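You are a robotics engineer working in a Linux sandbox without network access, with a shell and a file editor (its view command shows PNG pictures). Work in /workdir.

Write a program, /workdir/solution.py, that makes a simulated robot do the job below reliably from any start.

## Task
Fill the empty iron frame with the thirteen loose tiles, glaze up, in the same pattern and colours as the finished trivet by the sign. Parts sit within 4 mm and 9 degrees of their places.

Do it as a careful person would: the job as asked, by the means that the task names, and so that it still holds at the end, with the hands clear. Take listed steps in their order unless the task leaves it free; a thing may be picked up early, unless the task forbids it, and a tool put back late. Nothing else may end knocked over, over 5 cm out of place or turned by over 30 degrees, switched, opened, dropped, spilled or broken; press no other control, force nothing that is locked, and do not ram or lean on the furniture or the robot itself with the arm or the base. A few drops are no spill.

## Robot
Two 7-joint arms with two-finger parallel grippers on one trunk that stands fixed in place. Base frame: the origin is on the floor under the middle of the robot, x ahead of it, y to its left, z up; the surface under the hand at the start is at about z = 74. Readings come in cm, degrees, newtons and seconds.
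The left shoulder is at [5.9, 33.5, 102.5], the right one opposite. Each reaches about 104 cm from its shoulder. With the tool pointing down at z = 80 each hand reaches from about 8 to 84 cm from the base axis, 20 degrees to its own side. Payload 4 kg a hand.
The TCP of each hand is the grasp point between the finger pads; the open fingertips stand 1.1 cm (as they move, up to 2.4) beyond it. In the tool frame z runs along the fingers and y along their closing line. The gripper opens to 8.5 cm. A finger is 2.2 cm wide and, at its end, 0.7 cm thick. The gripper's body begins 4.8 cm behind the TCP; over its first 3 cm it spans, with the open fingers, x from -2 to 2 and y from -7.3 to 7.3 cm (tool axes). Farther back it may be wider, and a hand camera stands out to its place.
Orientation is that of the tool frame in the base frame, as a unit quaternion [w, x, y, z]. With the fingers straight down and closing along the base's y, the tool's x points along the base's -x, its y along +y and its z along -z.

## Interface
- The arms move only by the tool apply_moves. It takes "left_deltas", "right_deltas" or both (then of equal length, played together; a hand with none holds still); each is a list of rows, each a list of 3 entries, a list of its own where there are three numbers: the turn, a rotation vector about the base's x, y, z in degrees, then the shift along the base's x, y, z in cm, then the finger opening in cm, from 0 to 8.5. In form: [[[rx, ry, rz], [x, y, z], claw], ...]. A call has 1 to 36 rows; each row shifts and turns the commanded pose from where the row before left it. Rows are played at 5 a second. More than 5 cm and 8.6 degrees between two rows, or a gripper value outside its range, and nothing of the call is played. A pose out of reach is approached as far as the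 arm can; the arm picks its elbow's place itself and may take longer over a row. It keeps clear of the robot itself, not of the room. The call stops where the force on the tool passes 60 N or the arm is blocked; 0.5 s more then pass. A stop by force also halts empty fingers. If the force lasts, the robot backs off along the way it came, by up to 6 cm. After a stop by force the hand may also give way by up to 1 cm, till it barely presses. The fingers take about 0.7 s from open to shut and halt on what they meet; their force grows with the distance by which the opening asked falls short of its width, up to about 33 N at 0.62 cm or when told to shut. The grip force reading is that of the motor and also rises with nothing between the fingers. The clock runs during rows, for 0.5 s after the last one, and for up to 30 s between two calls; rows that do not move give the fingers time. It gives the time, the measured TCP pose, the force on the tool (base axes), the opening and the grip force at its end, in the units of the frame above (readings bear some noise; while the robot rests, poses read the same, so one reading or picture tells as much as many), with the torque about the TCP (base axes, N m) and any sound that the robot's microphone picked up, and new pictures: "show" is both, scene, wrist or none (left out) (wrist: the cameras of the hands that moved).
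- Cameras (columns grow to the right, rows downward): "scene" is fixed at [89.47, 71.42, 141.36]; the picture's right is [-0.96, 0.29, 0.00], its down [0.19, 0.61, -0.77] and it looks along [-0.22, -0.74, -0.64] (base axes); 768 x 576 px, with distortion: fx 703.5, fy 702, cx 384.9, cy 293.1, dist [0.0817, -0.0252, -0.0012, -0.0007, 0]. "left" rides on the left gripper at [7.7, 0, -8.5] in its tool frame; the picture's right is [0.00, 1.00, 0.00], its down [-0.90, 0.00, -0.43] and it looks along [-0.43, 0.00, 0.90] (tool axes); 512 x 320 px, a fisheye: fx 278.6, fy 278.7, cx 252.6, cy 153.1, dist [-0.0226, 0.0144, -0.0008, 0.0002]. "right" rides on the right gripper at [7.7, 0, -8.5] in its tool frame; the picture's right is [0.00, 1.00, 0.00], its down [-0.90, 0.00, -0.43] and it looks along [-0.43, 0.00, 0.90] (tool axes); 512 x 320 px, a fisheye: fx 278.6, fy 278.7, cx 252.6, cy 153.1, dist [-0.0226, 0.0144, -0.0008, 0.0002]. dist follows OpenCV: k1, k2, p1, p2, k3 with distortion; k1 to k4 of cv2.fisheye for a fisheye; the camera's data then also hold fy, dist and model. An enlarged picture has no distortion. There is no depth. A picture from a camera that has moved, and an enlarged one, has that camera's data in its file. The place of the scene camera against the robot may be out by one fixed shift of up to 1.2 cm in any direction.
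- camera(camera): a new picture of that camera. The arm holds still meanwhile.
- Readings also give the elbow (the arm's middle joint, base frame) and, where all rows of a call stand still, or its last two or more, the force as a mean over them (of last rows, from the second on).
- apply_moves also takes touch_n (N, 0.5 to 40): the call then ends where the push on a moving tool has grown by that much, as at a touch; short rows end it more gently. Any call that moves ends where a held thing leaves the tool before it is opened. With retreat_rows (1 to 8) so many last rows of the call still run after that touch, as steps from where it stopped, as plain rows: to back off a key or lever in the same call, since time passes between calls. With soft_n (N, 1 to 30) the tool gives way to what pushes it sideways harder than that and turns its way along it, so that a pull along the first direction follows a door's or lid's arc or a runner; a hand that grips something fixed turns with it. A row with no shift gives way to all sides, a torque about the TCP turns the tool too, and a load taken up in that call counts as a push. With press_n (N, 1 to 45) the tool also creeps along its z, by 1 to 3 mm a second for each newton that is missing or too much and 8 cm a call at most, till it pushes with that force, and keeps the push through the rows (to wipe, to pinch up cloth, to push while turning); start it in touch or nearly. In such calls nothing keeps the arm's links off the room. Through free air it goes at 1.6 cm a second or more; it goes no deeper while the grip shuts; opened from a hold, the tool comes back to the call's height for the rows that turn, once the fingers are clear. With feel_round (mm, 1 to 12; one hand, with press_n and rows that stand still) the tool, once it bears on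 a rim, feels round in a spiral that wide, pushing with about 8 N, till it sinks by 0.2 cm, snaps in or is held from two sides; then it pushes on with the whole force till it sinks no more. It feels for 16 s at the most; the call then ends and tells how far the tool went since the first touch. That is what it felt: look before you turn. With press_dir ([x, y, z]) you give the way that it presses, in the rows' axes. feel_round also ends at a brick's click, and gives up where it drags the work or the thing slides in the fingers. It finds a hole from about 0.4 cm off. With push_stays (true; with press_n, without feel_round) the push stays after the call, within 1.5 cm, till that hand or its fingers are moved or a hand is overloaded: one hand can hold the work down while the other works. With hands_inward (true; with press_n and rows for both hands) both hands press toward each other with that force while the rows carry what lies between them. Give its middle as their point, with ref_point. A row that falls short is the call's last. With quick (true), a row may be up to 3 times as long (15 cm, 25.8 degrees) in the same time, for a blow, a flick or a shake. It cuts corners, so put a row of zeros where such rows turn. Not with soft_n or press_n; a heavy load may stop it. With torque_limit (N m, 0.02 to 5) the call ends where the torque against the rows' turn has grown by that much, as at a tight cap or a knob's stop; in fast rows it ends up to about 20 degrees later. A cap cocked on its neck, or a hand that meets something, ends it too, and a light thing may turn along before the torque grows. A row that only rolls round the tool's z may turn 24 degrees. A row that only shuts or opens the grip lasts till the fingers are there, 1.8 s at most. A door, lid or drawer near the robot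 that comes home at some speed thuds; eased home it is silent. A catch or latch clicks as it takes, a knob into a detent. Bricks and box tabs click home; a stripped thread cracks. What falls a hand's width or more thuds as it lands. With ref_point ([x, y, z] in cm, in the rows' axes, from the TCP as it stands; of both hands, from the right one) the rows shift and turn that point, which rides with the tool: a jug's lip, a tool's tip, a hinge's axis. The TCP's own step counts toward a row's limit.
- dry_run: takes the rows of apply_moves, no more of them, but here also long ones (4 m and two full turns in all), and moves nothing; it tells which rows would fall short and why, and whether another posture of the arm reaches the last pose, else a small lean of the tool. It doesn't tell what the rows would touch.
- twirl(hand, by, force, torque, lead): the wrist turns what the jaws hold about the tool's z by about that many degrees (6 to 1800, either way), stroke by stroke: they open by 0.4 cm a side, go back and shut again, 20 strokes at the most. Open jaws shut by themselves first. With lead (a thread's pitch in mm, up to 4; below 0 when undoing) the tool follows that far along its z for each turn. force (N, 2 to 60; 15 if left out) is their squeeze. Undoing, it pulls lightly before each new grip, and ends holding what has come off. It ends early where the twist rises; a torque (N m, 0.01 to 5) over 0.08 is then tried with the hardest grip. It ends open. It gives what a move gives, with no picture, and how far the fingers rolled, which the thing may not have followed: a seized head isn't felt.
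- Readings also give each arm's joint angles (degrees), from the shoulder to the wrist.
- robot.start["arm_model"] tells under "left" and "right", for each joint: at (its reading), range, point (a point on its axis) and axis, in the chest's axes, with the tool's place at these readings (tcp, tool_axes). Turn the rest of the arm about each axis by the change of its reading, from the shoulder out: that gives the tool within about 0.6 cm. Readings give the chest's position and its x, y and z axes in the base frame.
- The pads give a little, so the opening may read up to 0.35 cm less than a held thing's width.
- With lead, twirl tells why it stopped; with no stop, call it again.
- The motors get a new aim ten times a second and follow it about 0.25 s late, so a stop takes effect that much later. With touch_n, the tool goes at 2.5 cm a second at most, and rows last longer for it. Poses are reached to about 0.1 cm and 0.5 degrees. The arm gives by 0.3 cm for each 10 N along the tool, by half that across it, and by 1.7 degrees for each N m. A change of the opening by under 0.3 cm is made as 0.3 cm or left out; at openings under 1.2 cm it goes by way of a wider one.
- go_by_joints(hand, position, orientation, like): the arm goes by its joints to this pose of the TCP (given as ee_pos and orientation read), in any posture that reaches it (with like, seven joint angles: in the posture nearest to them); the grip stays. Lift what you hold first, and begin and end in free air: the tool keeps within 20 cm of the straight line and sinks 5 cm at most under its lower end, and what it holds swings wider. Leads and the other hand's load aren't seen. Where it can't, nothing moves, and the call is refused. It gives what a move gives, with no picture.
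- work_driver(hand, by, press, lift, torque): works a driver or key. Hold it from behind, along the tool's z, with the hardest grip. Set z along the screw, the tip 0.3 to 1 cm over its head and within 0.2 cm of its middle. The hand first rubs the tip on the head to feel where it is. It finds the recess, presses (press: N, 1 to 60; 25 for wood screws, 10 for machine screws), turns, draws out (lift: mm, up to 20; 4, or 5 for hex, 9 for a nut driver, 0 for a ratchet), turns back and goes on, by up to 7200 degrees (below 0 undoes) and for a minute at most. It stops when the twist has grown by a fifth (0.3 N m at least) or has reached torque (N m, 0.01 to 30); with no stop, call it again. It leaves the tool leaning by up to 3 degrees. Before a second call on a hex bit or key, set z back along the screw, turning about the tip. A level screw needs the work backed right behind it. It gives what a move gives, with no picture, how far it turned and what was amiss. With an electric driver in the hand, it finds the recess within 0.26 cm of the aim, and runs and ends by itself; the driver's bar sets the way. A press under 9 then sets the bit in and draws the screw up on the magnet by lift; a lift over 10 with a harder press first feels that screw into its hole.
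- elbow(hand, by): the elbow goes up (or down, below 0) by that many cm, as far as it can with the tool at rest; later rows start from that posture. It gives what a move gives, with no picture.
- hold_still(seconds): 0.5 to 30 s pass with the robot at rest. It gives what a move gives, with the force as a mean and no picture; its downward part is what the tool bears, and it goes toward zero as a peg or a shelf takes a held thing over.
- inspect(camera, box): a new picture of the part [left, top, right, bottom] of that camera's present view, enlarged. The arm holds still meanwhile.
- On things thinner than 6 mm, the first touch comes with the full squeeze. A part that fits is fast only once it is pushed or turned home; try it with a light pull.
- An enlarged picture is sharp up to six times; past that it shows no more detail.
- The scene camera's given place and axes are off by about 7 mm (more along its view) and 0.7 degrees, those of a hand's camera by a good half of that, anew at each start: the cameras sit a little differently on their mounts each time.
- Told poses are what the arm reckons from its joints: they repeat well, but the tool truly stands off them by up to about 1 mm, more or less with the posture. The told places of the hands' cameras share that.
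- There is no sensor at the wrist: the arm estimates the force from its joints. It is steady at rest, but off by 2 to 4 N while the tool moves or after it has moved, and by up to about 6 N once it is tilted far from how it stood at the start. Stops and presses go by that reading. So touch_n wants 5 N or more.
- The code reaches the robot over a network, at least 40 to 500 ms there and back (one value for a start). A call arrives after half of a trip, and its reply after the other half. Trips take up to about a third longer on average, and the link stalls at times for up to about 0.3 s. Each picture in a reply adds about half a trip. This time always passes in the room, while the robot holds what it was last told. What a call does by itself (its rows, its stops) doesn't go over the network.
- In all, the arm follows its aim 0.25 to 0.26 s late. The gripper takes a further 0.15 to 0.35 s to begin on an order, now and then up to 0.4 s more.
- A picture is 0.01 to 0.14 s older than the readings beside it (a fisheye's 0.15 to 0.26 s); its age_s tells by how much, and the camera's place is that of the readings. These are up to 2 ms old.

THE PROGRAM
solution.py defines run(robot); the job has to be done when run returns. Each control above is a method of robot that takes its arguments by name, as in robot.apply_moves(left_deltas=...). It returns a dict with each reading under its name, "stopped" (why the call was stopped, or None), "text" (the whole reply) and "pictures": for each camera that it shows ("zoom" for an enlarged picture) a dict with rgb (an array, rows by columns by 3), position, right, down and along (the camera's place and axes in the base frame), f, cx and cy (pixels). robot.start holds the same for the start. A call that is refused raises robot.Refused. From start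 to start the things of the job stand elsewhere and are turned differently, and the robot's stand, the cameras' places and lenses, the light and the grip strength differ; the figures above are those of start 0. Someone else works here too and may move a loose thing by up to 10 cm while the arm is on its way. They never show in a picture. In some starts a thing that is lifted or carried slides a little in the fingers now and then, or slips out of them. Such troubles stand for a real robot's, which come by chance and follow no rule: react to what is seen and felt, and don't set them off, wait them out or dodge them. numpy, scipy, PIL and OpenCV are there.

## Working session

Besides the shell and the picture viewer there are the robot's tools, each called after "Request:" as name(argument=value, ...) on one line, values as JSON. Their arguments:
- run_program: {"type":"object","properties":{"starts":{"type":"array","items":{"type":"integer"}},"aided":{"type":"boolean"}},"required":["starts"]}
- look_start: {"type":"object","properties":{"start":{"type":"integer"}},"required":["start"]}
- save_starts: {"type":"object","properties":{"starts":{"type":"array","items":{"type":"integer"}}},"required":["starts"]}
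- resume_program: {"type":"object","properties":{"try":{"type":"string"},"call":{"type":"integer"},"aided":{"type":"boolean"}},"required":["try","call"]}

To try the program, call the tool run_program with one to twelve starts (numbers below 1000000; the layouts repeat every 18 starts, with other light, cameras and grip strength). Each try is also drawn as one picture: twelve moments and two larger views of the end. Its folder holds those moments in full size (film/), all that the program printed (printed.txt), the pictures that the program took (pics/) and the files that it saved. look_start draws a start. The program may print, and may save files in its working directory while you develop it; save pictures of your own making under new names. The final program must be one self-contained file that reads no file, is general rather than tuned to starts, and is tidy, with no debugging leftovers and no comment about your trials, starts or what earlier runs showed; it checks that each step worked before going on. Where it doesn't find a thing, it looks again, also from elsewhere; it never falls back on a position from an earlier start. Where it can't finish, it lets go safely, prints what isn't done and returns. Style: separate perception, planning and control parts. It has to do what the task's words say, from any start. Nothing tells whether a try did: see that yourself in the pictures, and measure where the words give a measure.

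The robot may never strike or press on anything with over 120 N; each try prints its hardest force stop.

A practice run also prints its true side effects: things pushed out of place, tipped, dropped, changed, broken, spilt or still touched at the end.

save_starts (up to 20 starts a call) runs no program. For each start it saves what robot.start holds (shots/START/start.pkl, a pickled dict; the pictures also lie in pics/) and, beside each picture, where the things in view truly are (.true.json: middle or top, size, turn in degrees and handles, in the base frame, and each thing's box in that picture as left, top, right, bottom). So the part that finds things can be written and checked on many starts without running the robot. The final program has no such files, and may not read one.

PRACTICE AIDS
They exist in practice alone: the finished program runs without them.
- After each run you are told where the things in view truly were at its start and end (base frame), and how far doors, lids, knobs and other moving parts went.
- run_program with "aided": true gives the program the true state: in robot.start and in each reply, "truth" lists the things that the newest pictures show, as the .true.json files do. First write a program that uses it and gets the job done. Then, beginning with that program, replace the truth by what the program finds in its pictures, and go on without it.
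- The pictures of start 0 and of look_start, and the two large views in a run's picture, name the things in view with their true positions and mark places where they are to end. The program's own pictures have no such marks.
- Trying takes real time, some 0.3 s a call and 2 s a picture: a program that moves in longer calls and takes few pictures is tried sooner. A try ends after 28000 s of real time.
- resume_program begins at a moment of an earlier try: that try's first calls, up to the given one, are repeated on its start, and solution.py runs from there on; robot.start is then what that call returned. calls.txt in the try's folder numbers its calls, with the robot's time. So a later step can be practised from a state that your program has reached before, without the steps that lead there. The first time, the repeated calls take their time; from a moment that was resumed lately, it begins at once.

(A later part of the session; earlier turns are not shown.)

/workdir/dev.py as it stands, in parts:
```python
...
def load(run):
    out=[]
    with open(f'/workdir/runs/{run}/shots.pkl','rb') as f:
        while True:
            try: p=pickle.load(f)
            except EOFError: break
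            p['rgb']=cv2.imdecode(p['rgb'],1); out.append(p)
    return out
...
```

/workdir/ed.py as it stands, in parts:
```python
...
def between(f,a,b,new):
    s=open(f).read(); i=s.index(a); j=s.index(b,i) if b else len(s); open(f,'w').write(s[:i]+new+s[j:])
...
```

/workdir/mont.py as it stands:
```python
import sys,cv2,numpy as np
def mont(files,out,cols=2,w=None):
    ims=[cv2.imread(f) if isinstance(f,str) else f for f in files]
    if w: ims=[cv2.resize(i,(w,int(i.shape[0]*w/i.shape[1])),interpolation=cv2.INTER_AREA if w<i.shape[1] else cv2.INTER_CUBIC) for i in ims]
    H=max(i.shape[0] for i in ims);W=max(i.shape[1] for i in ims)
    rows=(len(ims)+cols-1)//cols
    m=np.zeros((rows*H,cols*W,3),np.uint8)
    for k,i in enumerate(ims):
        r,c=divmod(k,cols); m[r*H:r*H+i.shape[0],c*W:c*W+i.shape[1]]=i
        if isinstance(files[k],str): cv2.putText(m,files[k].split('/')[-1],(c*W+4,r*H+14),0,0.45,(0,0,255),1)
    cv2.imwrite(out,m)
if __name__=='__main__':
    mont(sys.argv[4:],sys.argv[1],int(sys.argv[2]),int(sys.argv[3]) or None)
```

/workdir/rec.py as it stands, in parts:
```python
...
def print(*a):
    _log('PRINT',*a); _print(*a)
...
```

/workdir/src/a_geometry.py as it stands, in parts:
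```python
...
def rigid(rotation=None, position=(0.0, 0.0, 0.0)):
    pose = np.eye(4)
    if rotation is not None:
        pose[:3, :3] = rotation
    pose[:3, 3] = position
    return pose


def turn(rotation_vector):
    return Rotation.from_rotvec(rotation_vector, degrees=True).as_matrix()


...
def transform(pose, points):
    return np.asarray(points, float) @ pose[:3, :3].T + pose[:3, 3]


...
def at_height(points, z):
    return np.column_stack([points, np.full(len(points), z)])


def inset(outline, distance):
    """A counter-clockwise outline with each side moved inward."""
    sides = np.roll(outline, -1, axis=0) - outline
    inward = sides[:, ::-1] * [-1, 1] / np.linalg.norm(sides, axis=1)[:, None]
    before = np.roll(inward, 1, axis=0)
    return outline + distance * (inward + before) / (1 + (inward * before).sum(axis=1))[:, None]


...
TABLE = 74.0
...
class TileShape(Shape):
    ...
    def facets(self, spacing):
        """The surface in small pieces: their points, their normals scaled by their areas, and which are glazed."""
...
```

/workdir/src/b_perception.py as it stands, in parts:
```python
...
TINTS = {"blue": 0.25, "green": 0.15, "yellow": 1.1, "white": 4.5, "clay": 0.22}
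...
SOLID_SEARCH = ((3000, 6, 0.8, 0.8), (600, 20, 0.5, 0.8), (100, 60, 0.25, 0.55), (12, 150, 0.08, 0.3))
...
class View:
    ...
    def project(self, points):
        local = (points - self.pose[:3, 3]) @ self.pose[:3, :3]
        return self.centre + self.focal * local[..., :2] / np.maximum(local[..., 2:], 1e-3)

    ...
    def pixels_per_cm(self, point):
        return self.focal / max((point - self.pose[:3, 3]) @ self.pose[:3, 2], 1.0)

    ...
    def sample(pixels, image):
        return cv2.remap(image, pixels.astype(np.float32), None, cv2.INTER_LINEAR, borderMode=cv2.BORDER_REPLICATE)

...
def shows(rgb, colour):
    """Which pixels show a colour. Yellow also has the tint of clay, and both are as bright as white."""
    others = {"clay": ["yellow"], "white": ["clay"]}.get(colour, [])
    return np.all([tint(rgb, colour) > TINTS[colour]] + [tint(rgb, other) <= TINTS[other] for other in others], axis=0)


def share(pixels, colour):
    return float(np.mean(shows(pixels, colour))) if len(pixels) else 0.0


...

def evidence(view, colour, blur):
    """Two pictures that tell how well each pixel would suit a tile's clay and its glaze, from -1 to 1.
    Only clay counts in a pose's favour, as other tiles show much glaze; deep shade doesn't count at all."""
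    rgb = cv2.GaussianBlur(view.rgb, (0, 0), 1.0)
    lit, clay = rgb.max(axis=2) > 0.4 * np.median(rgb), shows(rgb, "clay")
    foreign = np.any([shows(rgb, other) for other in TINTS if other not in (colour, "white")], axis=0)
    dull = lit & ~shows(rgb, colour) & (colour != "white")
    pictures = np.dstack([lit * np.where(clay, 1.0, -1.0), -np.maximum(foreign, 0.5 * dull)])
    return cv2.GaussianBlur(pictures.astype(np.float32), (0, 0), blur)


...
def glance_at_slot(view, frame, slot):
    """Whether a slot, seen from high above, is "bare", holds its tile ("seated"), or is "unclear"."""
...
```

```bash
cd /workdir && cat src/e_job.py
```

```text
# ======================================================================================
# The job
# ======================================================================================

MAX_ROUNDS, MAX_MOVES, MAX_HINTS = 30, 25, 6
TRAVEL_HEIGHT = TABLE + 6.0
CARRY_ROOM = 0.8

# Hand, place of its camera and heading. The main views cover the table; the others see it from elsewhere.
MAIN_VIEWS = (("left", (76, 20, 111), 0), ("left", (52, 20, 111), 0),
              ("right", (52, -17, 111), 0), ("right", (76, -17, 111), 0))
OTHER_VIEWS = (("right", (64, -34, 108), -20), ("right", (38, -12, 108), 0), ("right", (66, -4, 112), 20),
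               ("left", (38, 16, 108), 0), ("left", (64, 36, 108), 20), ("left", (80, 8, 106), -20))
# Turn from the outward heading, lean, and place of the TCP from a tile, along the heading, across it and up.
CALIBRATION_VIEWS = ((0, 25, (-2, 5, 11)), (90, 0, (0, 0, 6)), (0, 0, (0, -3, 4.5)), (-90, 0, (0, 0, 6)))
# Turn from the outward heading, lean, and place of the camera from a point, outward and across.
TOP_VIEW = (0, 25, (-2, 0))
SIDE_VIEWS = (TOP_VIEW, (90, 0, (0, 14)), (-90, 0, (0, -14)), (0, 0, (12, 0)), (0, 40, (-14, 0)), (90, 15, (-13, 4)))


@contextlib.contextmanager
def surviving_setbacks():
    try:
        yield
    except Setback as setback:
        print(f"Setback: {setback}.")


class Job:
    def __init__(self, robot):
        self.arms = {side: Arm(robot, side) for side in ("left", "right")}
        self.arm = self.arms["left"]
        self.scene = Scene()
        self.planner = Planner(self.scene, {side: arm.reach for side, arm in self.arms.items()})
        self.held = None
        self.undisturbed = True

    # ---------------------------------------------------------------------------- hands

    def rise(self, height=TRAVEL_HEIGHT):
        if self.arm.fingertip_height() < height - 0.5:
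            self.arm.travel(self.arm.with_fingertips_at(eased(self.arm.tool), height), stride=1.5)

    def park(self):
        arm = self.arm
        home = rigid(tool_rotation(0, 0), (42.0, 40.0 * arm.sign, 98.0))
        if arm.contorted():
            self.rise(TABLE + 16.0)
            arm.unfold_to(home)
        elif apart(arm.tool, home) > 2.0:
            arm.travel(home)

    def use(self, side):
        """Work with one arm, with the other out of its way."""
        if side != self.arm.side or self.arm.contorted():
            self.park()
        self.arm = self.arms[side]
        return self.arm

    def use_for(self, point):
        """Go on with the same arm, unless a point lies well on the other one's side."""
        return self.use(self.arm.side if point[1] * self.arm.sign > -8.0 else "left" if point[1] > 0 else "right")

    # ---------------------------------------------------------------------------- calibration

    def calibrate(self, side):
        """Learn the camera's place by seeing a petal from four sides, and the table's height by touching it."""
        viewpoints = [point for point in MAIN_VIEWS + OTHER_VIEWS if point[0] == side]
        for viewpoint in sorted(viewpoints, key=lambda point: abs(point[1][0] - 55)):
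            tiles = [tile for tile in self.look_at_table(*viewpoint)[1] if tile.score > SURE_SCORE]
            arm, stars = self.arm, [tile.pose for tile in tiles if tile.shape is STAR]
            petals = [tile for tile in tiles if tile.shape is PETAL
                      and all(apart(tile.pose, star) > 6.0 for star in stars)
                      and np.linalg.norm(tile.pose[:2, 3] - arm.reach.shoulder[:2]) < 68]
            for tile in sorted(petals, key=lambda tile: np.linalg.norm(tile.pose[:2, 3] - (60.0, 12.0 * arm.sign)))[:2]:
                if self.calibrate_on(tile):
                    return
        raise Setback(f"the {side} hand found no tile to set its camera by")

    def calibrate_on(self, tile):
        arm, views, poses = self.arm, [], []
        outward = arm.reach.outward(tile.pose[:3, 3])
        for twist, lean, offset in CALIBRATION_VIEWS:
            heading = outward + twist * arm.sign
            arm.travel(rigid(tool_rotation(heading, lean), tile.pose[:3, 3] + turn([0, 0, heading]) @ offset), claw=8.5)
            views.append(arm.look(tile.pose[:3, 3], 4.8 if poses else 6.0))
            fit = fit_tile(views[-1], tile, 2.5)
            if fit.support < 0.85:
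                return False
            poses.append(alike(tile.shape, fit.pose, tile.pose))
            tile.pose = levelled(poses[-1], poses[-1][2, 3])
        above = rigid(tool_rotation(outward, 0), np.mean([pose[:3, 3] for pose in poses], axis=0) + [0, 0, 4.7])
        arm.travel(above, claw=0.0)
        touched = not arm.feel_to(raised(above, -4.2), stride=0.25)
        top = arm.fingertip_height()
        arm.travel(raised(above, 2.5))
        mount, misfit = solve_mount(views, poses, top)
        if touched and misfit < 4.0:
            arm.correct(TABLE + TILE_HEIGHT - top, mount)
        return arm.calibrated

    # ---------------------------------------------------------------------------- looking

    def look_at_table(self, side, eye, heading):
        arm = self.use(side)
        arm.travel(tool_for_eye(eye, heading, 25), claw=8.5)
        view = arm.look(np.append(eye[:2] + polar(8.0, heading), TABLE), 30.0)
        return view, sight_tiles(view, view.level_plane(TABLE + TILE_HEIGHT), 30.0, 0.2)

    def look_down(self, point, height, radius, viewpoint=TOP_VIEW):
        """A picture of a point by the hand at work, from `height` above it and as near a viewpoint as it reaches."""
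        arm, (twist, lean, (out, across)) = self.arm, viewpoint
        outward = arm.reach.outward(point)
        tools = [tool_for_eye(point + turn([0, 0, outward]) @ [out + shift, across, height], outward + twist, lean)
                 for shift in sorted(range(-30, 21, 2), key=abs)]
        arm.travel(next(filter(arm.reach.takes, tools), tools[0]), claw=8.5)
        return arm.look(point, radius)

    def look_closely(self, tile, radius, others=()):
        """The pose of a tile that may lie in any way within `radius` of where it is thought to be, or None."""
        view = self.look_down(tile.pose[:3, 3], 17.0, tile.shape.radius + radius + 0.5)
        return locate_tile(view, tile, radius, others=others)

    def measure_frame(self, guess, radius):
        """Note the frame's pose as the hand at work sees it from above; gives that view, or None."""
        for _ in range(2):
            view = self.look_down(guess[:3, 3], 21.0, 12.5)
            frame = locate_frame(view, guess, radius)
            if frame is None or apart(frame, self.scene.trivet) < 10.0:
                return None
            if apart(frame, guess) < 3.0:
                self.scene.frame = frame
                return view
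            guess = frame
        return None

    def find_frame(self, tour):
        """Find the finished trivet and the frame to be filled; gives a view of the frame from above."""
        scene, guesses = self.scene, []
        view = None if scene.frame is None else self.measure_frame(scene.frame, 11.0)
        while view is None:
            table_view, tiles = next(tour, (None, None))
            if table_view is None:
                raise Setback("the frame or the finished trivet is not in view")
            self.note_trivet(table_view, tiles)
            guesses += match_outline(table_view, FRAME, "iron", table_view.level_plane(TABLE + FRAME_RIM), 28.0, 0.3)
            guesses.sort(key=lambda hit: hit[0])
            while view is None and scene.trivet is not None and guesses:
                score, guess = guesses.pop()
                if score > 0.5 and apart(guess, scene.trivet) > 10.0:
                    view = self.measure_frame(guess, 11.0)
        return view

    def note_trivet(self, view, tiles):
        scene = self.scene
        stars = [tile.pose for tile in tiles if tile.shape is STAR and tile.score > SURE_SCORE]
        for trivet, colours in read_trivets(view, stars):
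            if scene.frame is None or apart(trivet, scene.trivet) < apart(trivet, scene.frame):
                scene.trivet, scene.slots = trivet, scene.slots or make_slots(colours)

    def read_slots(self, view, slots):
        """Note which of these slots are filled; gives the tiles that lie at one of them, but not in it."""
        scene, strays = self.scene, []
        for slot in slots:
            glance = glance_at_slot(view, scene.frame, slot)
            if glance == "bare":
                slot.filled = False
            elif glance == "unclear" or not slot.filled:
                tile = Tile(slot.shape, slot.colour, scene.frame @ slot.place)
                tile.pose = self.look_closely(tile, 1.2)
                if tile.pose is not None and tile.pose[2, 3] > TABLE + MOSAIC_TOP - 0.4:
                    slot.filled = slot.holds(scene.frame, tile.pose)
                    strays += [] if slot.filled else [tile]
        return strays

    def in_reach(self, pose):
        return (any(arm.reach.covers(pose[:3, 3]) for arm in self.arms.values())
                and not within_frame(self.scene.trivet, pose, 1.5))

    def follow_hints(self, hints, tried):
        """Look closely at the likeliest sightings of the kinds of tile that are still unseen."""
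        scene = self.scene
        for shape, colour in scene.unseen():
            for hint in [hint for hint in distinct(hints) if hint.colour == colour]:
                known = scene.known_poses(colour)
                if (shape, colour) not in scene.unseen() or len(tried) > MAX_HINTS:
                    break
                if all(apart(hint.pose, pose) > 1.5 for pose in known + [tile.pose for tile in tried if tile.colour == colour]):
                    self.use_for(hint.pose[:3, 3])
                    pose = self.look_closely(hint, 2.5, known)
                    if pose is None:
                        tried.append(hint)
                    else:
                        scene.loose.append(Tile(shape, colour, pose))

    def follow_clay(self, patches):
        """Look from all sides at the largest patches of bare clay, for unseen tiles that stand on edge or lie face down."""
        scene = self.scene
        tried = [tile.pose for tile in scene.loose if tilt_of(tile.pose) > LEVEL_TILT]
        for _, place in sorted(patches, key=lambda patch: -patch[0]):
            if scene.unseen() and self.in_reach(place) and all(apart(place, pose) > 4.0 for pose in tried):
                tried.append(place)
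                self.use_for(place[:3, 3])
                found = []
                for viewpoint in SIDE_VIEWS:
                    view = self.look_down(place[:3, 3], 18.0, 7.0, viewpoint)
                    found += [tile for shape, colour in scene.unseen() for tile in
                              find_by_either_face(view, Tile(shape, colour, place), 3.5, scene.known_poses(colour))]
                    if any(tile.score > 0.9 for tile in found):
                        break
                scene.loose += sorted(found, key=lambda tile: tile.score)[-1:]

    def survey(self):
        """Look round until the trivet, the frame and every tile are accounted for, or no new view is left."""
        scene = self.scene
        viewpoints = sorted(MAIN_VIEWS, key=lambda point: point[0] != self.arm.side) + list(OTHER_VIEWS)
        tour, second_tour = itertools.tee(self.look_at_table(*point) for point in viewpoints)
        view = self.find_frame(tour)
        earlier = [tile for tile in scene.loose if not scene.is_astray(tile)]
        scene.loose = distinct(self.read_slots(view, scene.slots))
        if not scene.open_slots():
            return
        hints, tried = sight_tiles(view, raised(scene.frame, MOSAIC_TOP - FRAME_RIM + 0.4), 10.0, 0.15), []
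        patches = sight_clay(view)
        for count, (view, tiles) in enumerate(second_tour, 1):
            self.note_trivet(view, tiles)
            tiles = [tile for tile in tiles if self.in_reach(tile.pose)]
            hints, patches = sorted(hints + tiles, key=lambda tile: -tile.score), patches + sight_clay(view)
            scene.loose = distinct(scene.loose + [tile for tile in tiles if tile.score > SURE_SCORE and not scene.is_astray(tile)
                                                  and (self.undisturbed or any(map(tile.lies_as, earlier)))])
            if count >= len(MAIN_VIEWS):
                self.follow_hints(hints, tried)
            if count in (len(MAIN_VIEWS), len(viewpoints)):
                self.follow_clay(patches)
            if not scene.unseen():
                return

    # ---------------------------------------------------------------------------- moving a tile

    def pick(self, move):
        arm, tile = self.use(move.side), move.tile
        self.scene.loose.remove(tile)
        self.undisturbed = False
        height = max(TRAVEL_HEIGHT, Relief(self.scene).heights.max() + 2.0, tile.shape.top(tile.pose) + 3.0)
        self.rise(height)
        arm.travel(arm.with_fingertips_at(backed_off(tile.pose @ move.grip, APPROACH), height), claw=8.5)
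        level = tilt_of(tile.pose) < LEVEL_TILT
        if level:
            pose = locate_tile(arm.look(tile.pose[:3, 3], tile.shape.radius + 1.5), tile)
            if pose is None or not tile.lies_as(replace(tile, pose=pose), 1.5):
                raise Setback(f"the {tile} does not lie as it did")
            tile.pose = pose
        tool, opening = tile.pose @ move.grip, move.pinch.width + 2 * FINGER_ROOM
        arm.travel(backed_off(tool, APPROACH), stride=0.8, claw=opening)
        reached = arm.feel_to(tool)
        if reached:
            arm.set_claw(move.pinch.width - SQUEEZE)
        if not reached or not -0.35 < arm.opening - move.pinch.width < (0.3 if level else 0.8):
            arm.set_claw(opening)
            self.withdraw()
            raise Setback(f"the fingers did not get hold of the {tile}")
        self.held = move

    def withdraw(self):
        self.arm.travel(backed_off(self.arm.tool, 3.0), stride=1.5)

    def holds_tile(self):
        return self.held is not None and self.arm.holds()

    def check_hold(self):
        if not self.holds_tile():
            raise Setback(f"the {self.held.tile} slipped out of the fingers")

    def carry(self, goal):
        """Lift the held tile until it and the hand clear all else, however they turn, and bring it over a goal."""
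        arm, move = self.arm, self.held
        end, to_tile = goal @ move.grip, np.linalg.inv(move.grip)
        depth = max(tool[2, 3] - min(move.tile.shape.bottom(tool @ to_tile), hand_bottom(tool, arm.opening))
                    for tool in [arm.tool] + arm.course(end, 10.0))
        height = Relief(self.scene).heights.max() + CARRY_ROOM + depth
        arm.travel(raised(arm.tool, max(height - arm.tool[2, 3], 1.5)), stride=1.0)
        self.check_hold()
        arm.travel(raised(end, max(height - end[2, 3], 1.5)), stride=3.0)
        self.check_hold()

    def see_grip(self):
        """Note where the held tile really sits in the fingers; tells whether it still sits well."""
        arm, move = self.arm, self.held
        tile = replace(move.tile, pose=arm.tool @ np.linalg.inv(move.grip))
        view = arm.look(tile.pose[:3, 3], tile.shape.radius + 1.0)
        pose = locate_tile(view, tile, 0.7, [tile.pose[2, 3]], support=0.65)  # the fingers shade its edges
        if pose is None or tilt_of(pose) > 12.0:
            return False
        move.grip = np.linalg.inv(pose) @ arm.tool
        return True

    def lower_to(self, goal):
        """Lower the held tile to a goal, as far as there is room for the fingers; tells whether it got there."""
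        arm, move = self.arm, self.held
        tool = goal @ move.grip
        tool = raised(tool, max(0.0, CLEARANCE - Relief(self.scene).headroom(tool, move.pinch.width)))
        arm.feel_to(tool, stride=0.25 if move.slot else 0.4)
        self.check_hold()
        return arm.tool[2, 3] - tool[2, 3] < 0.3

    def let_go(self):
        self.arm.set_claw(self.held.pinch.width + FINGER_ROOM)
        self.held = None
        self.withdraw()

    def place(self, move):
        scene, arm, tile = self.scene, self.use(move.side), move.tile
        planned_frame, filled = scene.frame, [slot for slot in scene.slots if slot.filled]
        view = self.measure_frame(planned_frame, 1.0)
        if view is None:
            raise Setback("the frame is not where it was")
        if self.read_slots(view, filled) or not all(slot.filled for slot in filled):
            raise Setback("a tile has left its place in the frame")
        goal = scene.frame @ np.linalg.inv(planned_frame) @ move.spot
        self.pick(move)
        self.carry(goal)
        if not frame_stands_at(arm.look(scene.frame[:3, 3], 11.0), scene.frame):
            raise Setback("the frame seems to have moved")
        if not self.see_grip():
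            raise Setback(f"the {tile} does not sit well in the fingers")
        for height in (1.85, 1.3):
            free = arm.feel_to(raised(goal @ move.grip, height), stride=0.25)
            self.check_hold()
            if not free:
                raise Setback(f"the {tile} met something over its place")
        if not self.lower_to(goal):
            raise Setback(f"the {tile} did not go down into its place")
        self.let_go()
        tile.pose = goal
        pose = locate_tile(arm.look(goal[:3, 3], tile.shape.radius + 1.5), tile, 0.6)
        if pose is None or not move.slot.holds(scene.frame, pose):
            raise Setback(f"the {tile} does not lie well in its place")
        move.slot.filled = True

    def put_down(self, spot):
        """Lay the held tile on a spot of the table."""
        move = self.held
        self.carry(spot)
        if tilt_of(spot) < LEVEL_TILT:
            self.see_grip()
        self.lower_to(spot)
        self.let_go()
        self.scene.loose.append(replace(move.tile, pose=spot))

    def free_hand(self):
        """Get the hand empty and up. What it holds goes onto a free spot, else back where it lay, else straight down."""
        move = self.held
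        if self.holds_tile():
            aside = self.planner.onto_table(move) or self.planner.onto_table(move, onward=False)
            for spot in [aside.spot, move.tile.pose] if aside else [move.tile.pose]:
                with surviving_setbacks():
                    if self.holds_tile():
                        self.put_down(spot)
        if self.holds_tile():
            self.arm.feel_to(self.arm.with_fingertips_at(self.arm.tool, TABLE))
        if self.held is not None:
            self.let_go()
        self.rise(TRAVEL_HEIGHT + 5.0)

    def carry_out(self, move):
        try:
            if move.slot:
                self.place(move)
            else:
                self.pick(move)
                self.put_down(move.spot)
        except Setback:
            self.planner.blame(move)
            raise

    # ---------------------------------------------------------------------------- the whole

    def work_round(self):
        """Survey the table, then move tiles while that holds good; tells whether there was anything to do."""
        for side in ("right", "left"):
            if not self.arms[side].calibrated:
                self.calibrate(side)
        self.survey()
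        moves = 0
        while (move := self.planner.next_move(self.arm.side)) is not None:
            moves += 1
            astray = self.scene.is_astray(move.tile)
            self.carry_out(move)
            if astray or moves > MAX_MOVES:
                break
        return moves > 0

    def work(self):
        for _ in range(MAX_ROUNDS):
            with surviving_setbacks():
                self.free_hand()
                if not self.work_round():
                    break
        for step in (self.free_hand, self.park):
            with surviving_setbacks():
                step()
        missing = [f"{slot.colour} {slot.shape.name}" for slot in self.scene.open_slots()]
        print("Done." if self.scene.slots and not missing else f"Not done. Not in place: {', '.join(missing) or 'all tiles'}.")


def run(robot):
    Job(robot).work()
```

```bash
cd /workdir && cat build.sh rec.py ed.py sumlog.sh && cat t45.py t44.py t38.py t39.py && ls
```

```text
#!/bin/bash
# ./build.sh final | ./build.sh [rounds] [test drops]
cd /workdir
if [ "$1" = final ]; then cat src/[a-e]_*.py > solution.py; else cat src/[a-e]_*.py > solution.py; sed "s/ROUNDS_/${1:-8}/; s/DROPS_/${2:-0}/; s/TUMBLE_/${3:-0}/" rec.py >> solution.py; fi
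python3 -m py_compile solution.py && python3 -m pyflakes solution.py 2>/dev/null | head


import pickle as _pickle, sys as _sys, time as _time
_log_file=open('log.txt','w')
def _log(*a):
    _log_file.write(' '.join(str(x) for x in a)+'\n'); _log_file.flush()
def _desc(p): return 'None' if p is None else '(%.2f %.2f %.2f yaw %.1f tilt %.1f)'%(*p[:3,3],yaw_of(p),tilt_of(p))
def _hlr(t): return '%.0f/%.0f/%.0f'%(heading_of(t),np.degrees(np.arctan2(t[2,0],-t[2,2])),-np.degrees(np.arcsin(t[2,1])))
class _Recorder:
    def __init__(self, robot):
        self._r=robot; self.start=robot.start; self.Refused=robot.Refused; self.shots=0; self.last=robot.start; self.n=0; self.truth=None
    def __getattr__(self, name):
        def call(**kw):
            rep=getattr(self._r,name)(**kw); self.n+=1; self.truth=rep.get('truth')
            f=_sys._getframe(1); chain=[]; goal=None
            while f and len(chain)<7:
                chain.append(f.f_code.co_name)
                if f.f_code.co_name=='feel_to': goal=f.f_locals['goal']
                if f.f_code.co_name=='travel': goal=f.f_locals['goal']
                f=f.f_back
            arm=_sys._getframe(1).f_locals.get('self'); chain=chain[1:]
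            if name=='inspect':
                p=dict(rep['pictures']['zoom']); p.update(cam=kw['camera'],box=kw['box'],call=self.n,chain=chain,truth=rep.get('truth'),prev={k:v for k,v in self.last.items() if k not in('pictures','truth','text','arm_model')})
                p['mount']=arm.mount; p['lift']=arm.lift; p['tool']=arm.tool
                p['rgb']=cv2.imencode('.png',p['rgb'])[1]
                with open('shots.pkl','ab') as out: _pickle.dump(p,out)
                _log(f'  [{self.n}] picture {self.shots} {"<".join(chain[1:3]) if chain[1]=="look_down" else chain[1]} f={p["f"]:.0f}'); self.shots+=1
            else:
                self.last=rep
                side=arm.side; err=''
                if goal is not None:
                    w,x,y,z=rep[side+'_orientation']; R=Rotation.from_quat([x,y,z,w]).as_matrix()
                    err='err %s %s'%(np.round(np.array(rep[side+'_ee_pos'])+[0,0,arm.lift]-goal[:3,3],2).tolist(),np.round(turn_vector(R@goal[:3,:3].T),1).tolist())
                err+=' J%s'%np.round(rep[side+'_joint angles']).astype(int)[[2,4,5,6]].tolist()
                notes=[l for l in rep['text'].split('\n') if not l.startswith(('left_','right_','chest','clock')) and 'joints allow' not in l and l.strip()]
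                _log(f'  [{self.n}] t={rep.get("clock")} {"<".join(chain[1:3])} {side[0]} {np.round(rep.get(side+"_ee_pos"),1).tolist()} {err} w={rep.get(side+"_width")} F={rep.get(side+"_wrist_force")}', ' | '.join(n[:110] for n in notes))
            return rep
        return call
def _wrap(name,show):
    f=globals()[name]
    def g(*a,**k):
        r=f(*a,**k); _log('    '+name,show(r,a)); return r
    globals()[name]=g
_fit=fit_outline; _fits=[]
def fit_outline(*a,**k):
    r=_fit(*a,**k); _fits.append('%.2f/%.2f'%(r.support,r.seen))
    return r
def _take():
    s=' '.join(_fits); _fits.clear(); return s
_wrap('locate_tile',lambda r,a:f'{a[1]} {_desc(r)} from {_desc(a[1].pose)} {_take()}')
_wrap('find_by_either_face',lambda r,a:f'{a[1]} {[(_desc(t.pose),round(t.score,2)) for t in r]} from {_desc(a[1].pose)} {_take()[:0]}')
_glance=glance_at_slot
def glance_at_slot(view,frame,slot):
    r=_glance(view,frame,slot); s=_take()
    if r=='unclear' or (r=='bare')==slot.filled: _log('    glance',slot.colour,_desc(frame@slot.place),r,'was filled' if slot.filled else 'was open',s)
    return r
_wrap('locate_frame',lambda r,a:f'{_desc(r)} from {_desc(a[1])} {_take()}')
_wrap('solve_mount',lambda r,a:f'{np.round(r[0][:3,3],2)} {np.round(turn_vector(r[0][:3,:3]),2)} worst {r[1]:.1f}')
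_next=Planner.next_move
def _next_move(self,side):
    m=_next(self,side)
    if m: _log('MOVE',m.tile,_desc(m.tile.pose),m.side,'hlr %s'%_hlr(m.tile.pose@m.grip),'w %.2f'%m.pinch.width,'cost %.1f'%m.cost,'SLOT' if m.slot else 'ASIDE '+_hlr(m.spot@m.grip),_desc(m.spot))
    else: _log('NO MOVE; open',len(self.scene.open_slots()),'loose',[str(t)+_desc(t.pose) for t in self.scene.loose])
    return m
Planner.next_move=_next_move
_survey=Job.survey
def _survey2(self):
    _log('SURVEY'); _survey(self); s=self.scene
    _log('SURVEYED frame',_desc(s.frame),'trivet',_desc(s.trivet),'open',len(s.open_slots()),'loose',len(s.loose),'unseen',[c for _,c in s.unseen()],'odd',[str(t)+_desc(t.pose) for t in s.loose if tilt_of(t.pose)>1 or t.pose[2,3]>75.7])
Job.survey=_survey2
_print=print
def print(*a):
    _log('PRINT',*a); _print(*a)
MAX_ROUNDS=int('ROUNDS_')
DROPS=int('DROPS_'); TUMBLE=float('TUMBLE_')
_carry=Job.carry; _rng=None; _dropped=set()
def _carry2(self,goal):
    global _rng
    if _rng is None: _rng=np.random.default_rng(int(self.arms['left'].lens['f']*1000)+int(self.scene.frame[0,3]*10))
    _carry(self,goal)
    move=self.held
    if DROPS and move.slot and len(_dropped)<DROPS and move.slot not in _dropped and _rng.random()<DROPS/11:
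        _dropped.add(move.slot)
        way=move.tile.pose[:2,3]-goal[:2,3]; way/=np.linalg.norm(way)
        far=next(d for d in np.arange(0,30,.2) if not within_frame(self.scene.frame,shifted(goal,[*(d*way),0]),2.0))
        off=way*far*_rng.random()
        tool=shifted(self.arm.tool,[*off,0])@flat_pose(0,0,0,_rng.normal()*2*np.linalg.norm(off))
        if _rng.random()<TUMBLE:
            self.arm.travel(raised(tool,5))
            tool=rigid(tool_rotation(-70*self.arm.sign,82),[tool[0,3]-3,tool[1,3],84.5])
            _log('TUMBLE')
        self.arm.travel(tool)
        self.arm.set_claw(move.pinch.width+1.0); self.arm.play(self.arm.still_rows(3))
        _log('TESTDROP',move.tile,'off',np.round(off,1),'at',_desc(self.arm.tool@np.linalg.inv(move.grip)))
        raise Setback('test drop')
Job.carry=_carry2
_mf=Job.find_frame
def _mf2(self,tour):
    r=_mf(self,tour)
    t=self.arm.robot.truth or []
    _log('TRUTH odd',[(x['name'],x['centre'],x['yaw'],x['tilt']) for x in t if 'tile' in x['name'] and (x['tilt']>2 or min(abs(x['centre'][2]-z) for z in (74.8,76.2))>.15)])
    return r
Job.find_frame=_mf2
_run=run
def run(robot):
    _run(_Recorder(robot))
def sub(f,a,b,n=1):
    s=open(f).read(); assert s.count(a)>=1,(f,a)
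    if n==1: assert s.count(a)==1,(f,a,s.count(a))
    open(f,'w').write(s.replace(a,b))
def between(f,a,b,new):
    s=open(f).read(); i=s.index(a); j=s.index(b,i) if b else len(s); open(f,'w').write(s[:i]+new+s[j:])
A,B,C,D,E=['/workdir/src/%s.py'%n for n in ('a_geometry','b_perception','c_planning','d_control','e_job')]
#!/bin/bash
grep -E "^(MOVE|NO MOVE|SURVEYED|PRINT|TESTDROP|TRUTH)" runs/$1/log.txt | sed 's/ tilt 0.0//g; s/ yaw / y/g; s/ tilt / t/g; s/ trivet ([^)]*)//; s/ 75.60//g; s/ 77.00//g; s/ 76.30//; s/ tile//g; s/Setback: //' | cut -c1-${2:-200}
from t38 import *
G=pickle.load(open('tmp/groups.pkl','rb'))
for i in [int(a) for a in sys.argv[1:]]:
    g=G[i]; t=g['truth']; colour={'corner':'white','star':'yellow'}.get(t['name'].split()[0],t['name'].split()[0]) if t else 'blue'
    views=[view_of(dec(s)) for s in g['shots'][:6]]; sh=KIND[colour]; t0=time.time()
    r,s=match_solid(views,Tile(sh,colour,rigid(None,g['place']))); pose=r.pose
    c=transform(pose,np.append((sh.outline.max(0)+sh.outline.min(0))/2,-.8))
    txt=' | %s t%.0f y%.0f s%.1f r%.2f'%((c-t['centre'] if t else c).round(1),tilt_of(pose),bearing_of(pose[:,0]),s,r.score); dt=time.time()-t0
    for c2 in ('white','yellow','green'):
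        if KIND[c2] is not sh and len(views)>3: r2,s2=match_solid(views,Tile(KIND[c2],c2,rigid(None,g['place']))); txt+=' | %s s%.1f r%.2f'%(c2,s2,r2.score)
    print(i,colour,len(views),t and (t['tilt'],t['yaw']),txt,'%.0fs'%dt,flush=True)
from t38 import *
G=pickle.load(open('tmp/groups.pkl','rb'))
def surface(shape,spacing):
    """points, normals*area, glazed"""
    marks=Shape('',shape.outline,inset(shape.outline,.05),0,360,spacing)
    face=shape.grid(spacing,0.05); area=cv2.contourArea(shape.outline.astype(np.float32))/len(face)
    out=np.cross(marks.mark_directions,[0,0,1.])*marks.mark_lengths[:,None]
    zs=-(np.arange(int(round(1.6/spacing)))+.5)*1.6/round(1.6/spacing)
    P=np.vstack([at_height(face,0),at_height(face,-1.6)]+[at_height(marks.upper_marks[:,:2],z) for z in zs])
    N=np.vstack([np.tile([0,0,area],(len(face),1)),np.tile([0,0,-area],(len(face),1))]+[out*1.6/len(zs)]*len(zs))
    return P,N,np.arange(len(P))<len(face)
def maps(view,colour,place,blur):
    rgb=cv2.GaussianBlur(view.rgb,(0,0),1.0); lit=rgb.max(axis=2)>0.4*np.median(rgb)
    clay=shows(rgb,'clay'); 
    a=np.where(clay,1.0*lit,-1.0*lit)
    if colour=='white': b=-1.0*(clay|shows(rgb,'blue')|shows(rgb,'green')|shows(rgb,'yellow'))
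    else: b=np.where(shows(rgb,colour),1.0,np.where(clay,-1.0,-.5*lit))
    return cv2.GaussianBlur(np.dstack([a,b]).astype(np.float32),(0,0),blur*view.pixels_per_cm(place))
def search(views,tile,seed=0):
    rng=np.random.default_rng(seed); place=tile.pose[:3,3]
    mid=np.append(tile.shape.face[:,:2].mean(0),-.8)
    n=3000; R=Rotation.random(n,random_state=rng); T=place+rng.uniform(-1,1,(n,3))*[1.5,1.5,2]
    for keep,steps,size,spacing in ((3000,6,.8,.8),(600,20,.5,.8),(100,60,.25,.55),(12,150,.08,.3)):
        P,N,g=surface(tile.shape,spacing); P=P-mid; M=[maps(v,tile.colour,place,size/2+.03) for v in views]
        def score(R,T):
            Rm=R.as_matrix().transpose(0,2,1).astype(np.float32); Q=P.astype(np.float32)@Rm+T[:,None].astype(np.float32); W=N.astype(np.float32)@Rm; s=0
            for v,m in zip(views,M):
                way=v.pose[:3,3]-T; way/=np.linalg.norm(way,axis=1,keepdims=True)
                val=v.sample(v.project(Q),m); val=np.where(g,val[...,1],val[...,0])
                s=s+(np.maximum((W@way[:,:,None])[...,0],0)*val).sum(1)
            return s/len(views)-20*np.maximum(TABLE-Q[...,2].min(1),0)
        S=score(R,T); idx=np.argsort(-S)[:keep]; R,T,S=R[idx],T[idx],S[idx]
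        for k in range(steps):
            R2=Rotation.from_rotvec(rng.normal(size=(keep,3))*size/4)*R; T2=T+rng.normal(size=(keep,3))*size/2
            S2=score(R2,T2); b=S2>S
            R=Rotation.from_quat(np.where(b[:,None],R2.as_quat(),R.as_quat())); T[b]=T2[b]; S[b]=S2[b]
    k=np.argmax(S); pose=rigid(R[k].as_matrix(),T[k])@rigid(None,-mid)
    Q=transform(pose,P+mid); W=N@pose[:3,:3].T
    tot=np.mean([np.maximum(W@((v.pose[:3,3]-T[k])/np.linalg.norm(v.pose[:3,3]-T[k])),0)[~g if tile.colour=='white' else slice(None)].sum() for v in views])
    return pose,S[k],S[k]/tot
if __name__=='__main__':
  ims=[]
  for i in [int(a) for a in sys.argv[2:]]:
    g=G[i]; t=g['truth']; colour={'corner':'white','star':'yellow'}.get(t['name'].split()[0],t['name'].split()[0]) if t else 'blue'
    views=[view_of(dec(s)) for s in g['shots'][:6]]; sh=KIND[colour]; t0=time.time(); txt=''
    for seed in (0,1):
        pose,s,r=search(views,Tile(sh,colour,rigid(None,g['place'])),seed)
        c=transform(pose,np.append((sh.outline.max(0)+sh.outline.min(0))/2,-.8))
        txt+=' | %s t%.0f y%.0f s%.1f r%.2f'%((c-t['centre'] if t else c).round(1),tilt_of(pose),bearing_of(pose[:,0]),s,r)
    print(i,colour,len(views),t and (t['tilt'],t['yaw']),txt,'%.0fs'%((time.time()-t0)/2),flush=True)
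    for v in views[:3]:
        im=cv2.resize(v.rgb[:,:,::-1].astype(np.uint8),None,fx=1,fy=1)
        for z,col in ((0,(0,0,255)),(-1.6,(255,255,0))): cv2.polylines(im,[v.project(transform(pose,at_height(sh.outline,z))).round().astype(np.int32)],True,col,1,cv2.LINE_AA)
        ims.append(cv2.resize(im,(260,260)))
    ims+=[np.zeros((260,260,3),np.uint8)]*(-len(ims)%3)
  mont(ims,f'tmp/m{sys.argv[1]}.png',6)
from dev import *
import re,sys
def shots(run):
    out=[]
    with open(f'/workdir/runs/{run}/shots.pkl','rb') as f:
        while True:
            try: out.append(pickle.load(f))
            except EOFError: return out
def dec(s): s=dict(s); s['rgb']=cv2.imdecode(s['rgb'],1); return s
KIND={c:s for s,c in TILE_KINDS}
def truth_near(s,colour,p):
    T=[t for t in s['truth'] if 'tile' in t['name'] and t['name'].startswith({'white':'corner','yellow':'star'}.get(colour,colour))]
    return min(T,key=lambda t:np.linalg.norm(np.array(t['centre'][:2])-p[:2]),default=None)
if __name__=='__main__':
  cases=[]
  for run in sorted(r.split('/')[1] for r in glob.glob('runs/01[01]_*')):
    L=open(f'runs/{run}/log.txt').read().split('\n'); S=None
    for a,b in zip(L,L[1:]):
        m=re.search(r'picture (\d+) look_down<look_closely',a)
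        if not m: continue
        r=re.search(r'locate_tile (\w+) \w+ (None|\(.*?\)) from \((.*?)\)(.*)',b)
        if not r: continue
        S=S or shots(run); k=int(m.group(1)); g=[float(x) for x in re.findall(r'-?\d+\.\d+',r.group(3))]
        res=None if r.group(2)=='None' else [float(x) for x in re.findall(r'-?\d+\.\d+',r.group(2))]
        t=truth_near(S[k],r.group(1),np.array(res or g))
        cases.append(dict(run=run,k=k,colour=r.group(1),guess=g,res=res,truth=t,hint='follow_hints' in S[k]['chain'],shot=S[k],sup=max([float(x) for x in re.findall(r' (\d\.\d\d)/',r.group(4))],default=0)))
  pickle.dump(cases,open('tmp/close.pkl','wb')); print(len(cases),sum(c['res'] is None for c in cases))
  for i,c in enumerate(cases):
    if c['res'] and c['truth'] and (abs(c['res'][4]-c['truth']['tilt'])>4): print(i,c['run'][4:],c['k'],c['colour'],c['hint'],c['res'],c['truth']['centre'],c['truth']['tilt'],c['sup'])
  print('good tilted',sorted((c['sup'],c['res'][4]) for c in cases if c['res'] and c['truth'] and c['res'][4]>6 and abs(c['res'][4]-c['truth']['tilt'])<=4))
from t38 import *
cases=pickle.load(open('tmp/close.pkl','rb'))
ims=[]
for i in (160,219,241,284):
    c=cases[i]; v=view_of(dec(c['shot'])); g=c['guess']; t=Tile(KIND[c['colour']],c['colour'],flat_pose(*g[:4]))
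    tp=truth_pose(c['truth'])[1]
    f=fit_tile(v,t,2.5,[tp]); print(i,g,desc(f.pose),f.support,f.seen); ims.append(cv2.resize(draw(v,[f],2),(400,400)))
for run,pat in (('011_start33','yellow star'),('011_start26','green petal'),('011_start21','blue petal'),('011_start29','blue petal')):
    L=open(f'runs/{run}/log.txt').read().split('\n'); S=shots(run)
    for n,l in enumerate(L):
        if (run[-2:] in('33','26') and 'find_by_either_face '+pat in l and '180.0' in l) or (run[-2:]=='29' and 'tilt 50.2)' in l and 'locate' in l) or (run[-2:]=='21' and 'locate_tile blue petal None' in l):
            k=[int(m.group(1)) for x in L[:n] for m in [re.search(r'picture (\d+)',x)] if m][-1]; print(run,k,l[:200]); ims.append(cv2.resize(draw(view_of(dec(S[k])),[],2),(400,400))); break
mont(ims,'tmp/m.png',4)
__pycache__
bench_make.py
build.sh
dev.py
e2.py
e3.py
e4.py
ed.py
explib.py
geo.py
geo2.py
geo3.py
mont.py
pics
rec.py
runs
shots
solution.py
src
start0
sumlog.sh
t1.py
t10.py
t11.py
t12.py
t13.py
t14.py
t15.py
t16.py
t17.py
t18.py
t19.py
t2.py
t20.py
t21.py
t22.py
t23.py
t24.py
t25.py
t26.py
t27.py
t28.py
t29.py
t3.py
t30.py
t31.py
t32.py
t33.py
t34.py
t35.py
t36.py
t37.py
t38.py
t39.py
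t4.py
t40.py
t41.py
t42.py
t43.py
t44.py
t45.py
t5.py
t6.py
t7.py
t8.py
t9.py
tmp
```

```bash
cd /workdir && cat > tmp/e1.py <<'EOF'
from ed import *
between(B,'def evidence(','def glance_at_slot(','''def evidence(view, tile, others):
    """A picture in two layers that tell, from -1 to 1, how well each pixel would suit a tile's clay and its glaze.
    Deep shade tells nothing, and neither does white, nor the glaze of `others` of the same colour."""
    rgb = cv2.GaussianBlur(view.rgb, (0, 0), 1.0)
    lit, clay, own = rgb.max(axis=2) > 0.4 * np.median(rgb), shows(rgb, "clay"), shows(rgb, tile.colour)
    foreign = np.any([shows(rgb, colour) for colour in TINTS if colour not in (tile.colour, "white")], axis=0)
    against = np.maximum(foreign, 0.5 * (lit & ~own & (tile.colour != "white")))
    in_favour = (own & (tile.colour != "white")).astype(np.uint8)
    for pose in others:
        outline = view.project(transform(pose, at_height(inset(tile.shape.outline, -0.2), 0.0)))
        cv2.fillPoly(in_favour, [np.rint(outline.clip(-1e4, 1e4)).astype(np.int32)], 0)
    return np.dstack([lit * np.where(clay, 1.0, -1.0), in_favour - against]).astype(np.float32)


def match_solid(views, tile, others=()):
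    """Search all ways in which a tile may lie near a place for the one that best explains several views.
    Gives the tile, scored by the share of it that looks as it should, and the area of that share."""
    shape, place, random = tile.shape, tile.pose[:3, 3], np.random.default_rng(0)
    rotations = Rotation.random(SOLID_SEARCH[0][0], random).as_matrix()
    middles = place + random.uniform(-1.0, 1.0, (len(rotations), 3)) * [1.5, 1.5, 2.0]
    scores, sharp = np.zeros(len(rotations)), [evidence(view, tile, others) for view in views]
    for count, steps, size, spacing in SOLID_SEARCH:
        points, normals, glazed = shape.facets(spacing)
        pictures = [cv2.GaussianBlur(picture, (0, 0), (size / 2 + 0.03) * view.pixels_per_cm(place))
                    for view, picture in zip(views, sharp)]
        best = np.argsort(-scores)[:count]
        rotations, middles, scores, totals = rotations[best], middles[best], np.full(count, -np.inf), np.zeros(count)
        for step in range(steps):
            tried_rotations = turn(random.normal(size=(count, 3)) * 14 * size * (step > 0)) @ rotations
            tried_middles = middles + random.normal(size=(count, 3)) * size / 2 * (step > 0)
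            placed = (points - shape.middle) @ tried_rotations.transpose(0, 2, 1) + tried_middles[:, None]
            score = -20.0 * (np.maximum(TABLE - placed[..., 2].min(axis=1), 0.0)
                             + np.maximum(np.linalg.norm((tried_middles - place)[:, :2], axis=1) - 3.0, 0.0))
            total = np.zeros(count)
            for view, picture in zip(views, pictures):
                way = (view.pose[:3, 3] - place) / np.linalg.norm(view.pose[:3, 3] - place)
                areas = np.maximum(way @ tried_rotations @ normals.T, 0.0) / len(views)
                values = view.sample(view.project(placed), picture)
                score += (areas * np.where(glazed, values[..., 1], values[..., 0])).sum(axis=1)
                total += areas @ (~glazed | (tile.colour != "white"))
            better = score > scores
            for kept, tried in ((rotations, tried_rotations), (middles, tried_middles), (scores, score), (totals, total)):
                kept[better] = tried[better]
    best = scores.argmax()
    pose = rigid(rotations[best], middles[best] - rotations[best] @ shape.middle)
    return replace(tile, pose=pose, score=scores[best] / totals[best]), scores[best]


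''')
EOF
PYTHONPATH=. python3 tmp/e1.py && cat dev.py && python3 - <<'EOF'
import pickle
G=pickle.load(open('/workdir/tmp/groups.pkl','rb'))
print(len(G))
for i,g in enumerate(G): print(i,len(g['shots']),g['truth'] and (g['truth']['name'],g['truth']['tilt']),g['place'].round(1), list(g.keys()))
EOF
```

```text
import pickle,cv2,numpy as np,glob,time,json
np.set_printoptions(precision=2,suppress=True,linewidth=170)
exec(''.join(open(f).read() for f in sorted(glob.glob('/workdir/src/[a-e]_*.py'))))
from mont import mont
def draw(view,fits,scale=1):
    im=cv2.resize(view.rgb[:,:,::-1].astype(np.uint8),None,fx=scale,fy=scale,interpolation=cv2.INTER_CUBIC)
    for f in fits:
        for marks,c in ((f.shape.upper_marks,(0,0,255)),(f.shape.lower_marks,(0,255,255))):
            P=transform(f.pose,marks); v=view.sees(P)
            for p,ok in zip(view.project(P),v):
                cv2.circle(im,tuple((((p+.5)*scale-.5)*16).clip(-1e5,1e5).round().astype(int)),14,c if ok else (255,0,255),-1,cv2.LINE_AA,4)
    return im
def desc(p): return '(%.2f %.2f %.2f yaw %.1f tilt %.1f)'%(*p[:3,3],yaw_of(p),tilt_of(p))
def truth_pose(t):
    n=t['name']; sh=FRAME if ('frame' in n or 'trivet' in n) else STAR if 'star' in n else PETAL if 'petal' in n else CORNER if 'corner' in n else None
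    if sh is None: return None,None
    c=(sh.outline.max(0)+sh.outline.min(0))/2
    z=t['foot_top_z'][0]+FRAME_RIM if sh is FRAME else t['centre'][2]+.8
    return sh,flat_pose(*t['centre'][:2],z,t['yaw'])@flat_pose(*-c,0,0)
def load(run):
    out=[]
    with open(f'/workdir/runs/{run}/shots.pkl','rb') as f:
        while True:
            try: p=pickle.load(f)
            except EOFError: break
            p['rgb']=cv2.imdecode(p['rgb'],1); out.append(p)
    return out
def view_of(s,mount=None):
    return View(s,s.get('lift',0.0),s['mount'] if mount is None else mount,s['prev'][s['cam']+'_width'])
26
0 2 ('green petal tile', 90) [54.7 -1.2 77. ] ['run', 'place', 'shots', 'ks', 'truth']
1 3 ('corner tile', 157) [65.9 18.5 77. ] ['run', 'place', 'shots', 'ks', 'truth']
2 3 ('corner tile', 158) [66.1 18.4 77. ] ['run', 'place', 'shots', 'ks', 'truth']
3 3 ('corner tile', 90) [50.3 18.6 77. ] ['run', 'place', 'shots', 'ks', 'truth']
4 2 ('green petal tile', 77) [58.5  9.6 77. ] ['run', 'place', 'shots', 'ks', 'truth']
5 2 ('blue petal tile', 90) [64.4  4.4 77. ] ['run', 'place', 'shots', 'ks', 'truth']
6 1 ('green petal tile', 90) [62.   9.9 77. ] ['run', 'place', 'shots', 'ks', 'truth']
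7 4 ('green petal tile', 90) [60.1 11.1 77. ] ['run', 'place', 'shots', 'ks', 'truth']
8 2 ('blue petal tile', 90) [70.2 14.4 77. ] ['run', 'place', 'shots', 'ks', 'truth']
9 6 ('corner tile', 180) [64.7 18.9 77. ] ['run', 'place', 'shots', 'ks', 'truth']
10 6 None [60.  16.9 77. ] ['run', 'place', 'shots', 'ks', 'truth']
11 12 ('corner tile', 90) [50.  1. 77.] ['run', 'place', 'shots', 'ks', 'truth']
12 5 ('blue petal tile', 180) [65.4 17.4 77. ] ['run', 'place', 'shots', 'ks', 'truth']
13 2 ('blue petal tile', 90) [69.8 12.1 77. ] ['run', 'place', 'shots', 'ks', 'truth']
14 5 ('corner tile', 77) [56.1 12.4 77. ] ['run', 'place', 'shots', 'ks', 'truth']
15 4 ('corner tile', 77) [67.2  6.7 77. ] ['run', 'place', 'shots', 'ks', 'truth']
16 6 ('star tile', 153) [65.2  9.3 77. ] ['run', 'place', 'shots', 'ks', 'truth']
17 6 ('green petal tile', 180) [52.1  3.6 77. ] ['run', 'place', 'shots', 'ks', 'truth']
18 6 ('blue petal tile', 90) [59.9  6.6 77. ] ['run', 'place', 'shots', 'ks', 'truth']
19 6 ('blue petal tile', 77) [59.5  6.8 77. ] ['run', 'place', 'shots', 'ks', 'truth']
20 6 ('blue petal tile', 180) [65.4 22.5 77. ] ['run', 'place', 'shots', 'ks', 'truth']
21 4 ('blue petal tile', 90) [68.9 25.3 77. ] ['run', 'place', 'shots', 'ks', 'truth']
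22 6 ('corner tile', 180) [64.5 18.2 77. ] ['run', 'place', 'shots', 'ks', 'truth']
23 6 ('star tile', 180) [81.9  6.3 77. ] ['run', 'place', 'shots', 'ks', 'truth']
24 6 ('star tile', 180) [82.1  6.9 77. ] ['run', 'place', 'shots', 'ks', 'truth']
25 2 ('star tile', 180) [70.   3.2 77. ] ['run', 'place', 'shots', 'ks', 'truth']
```

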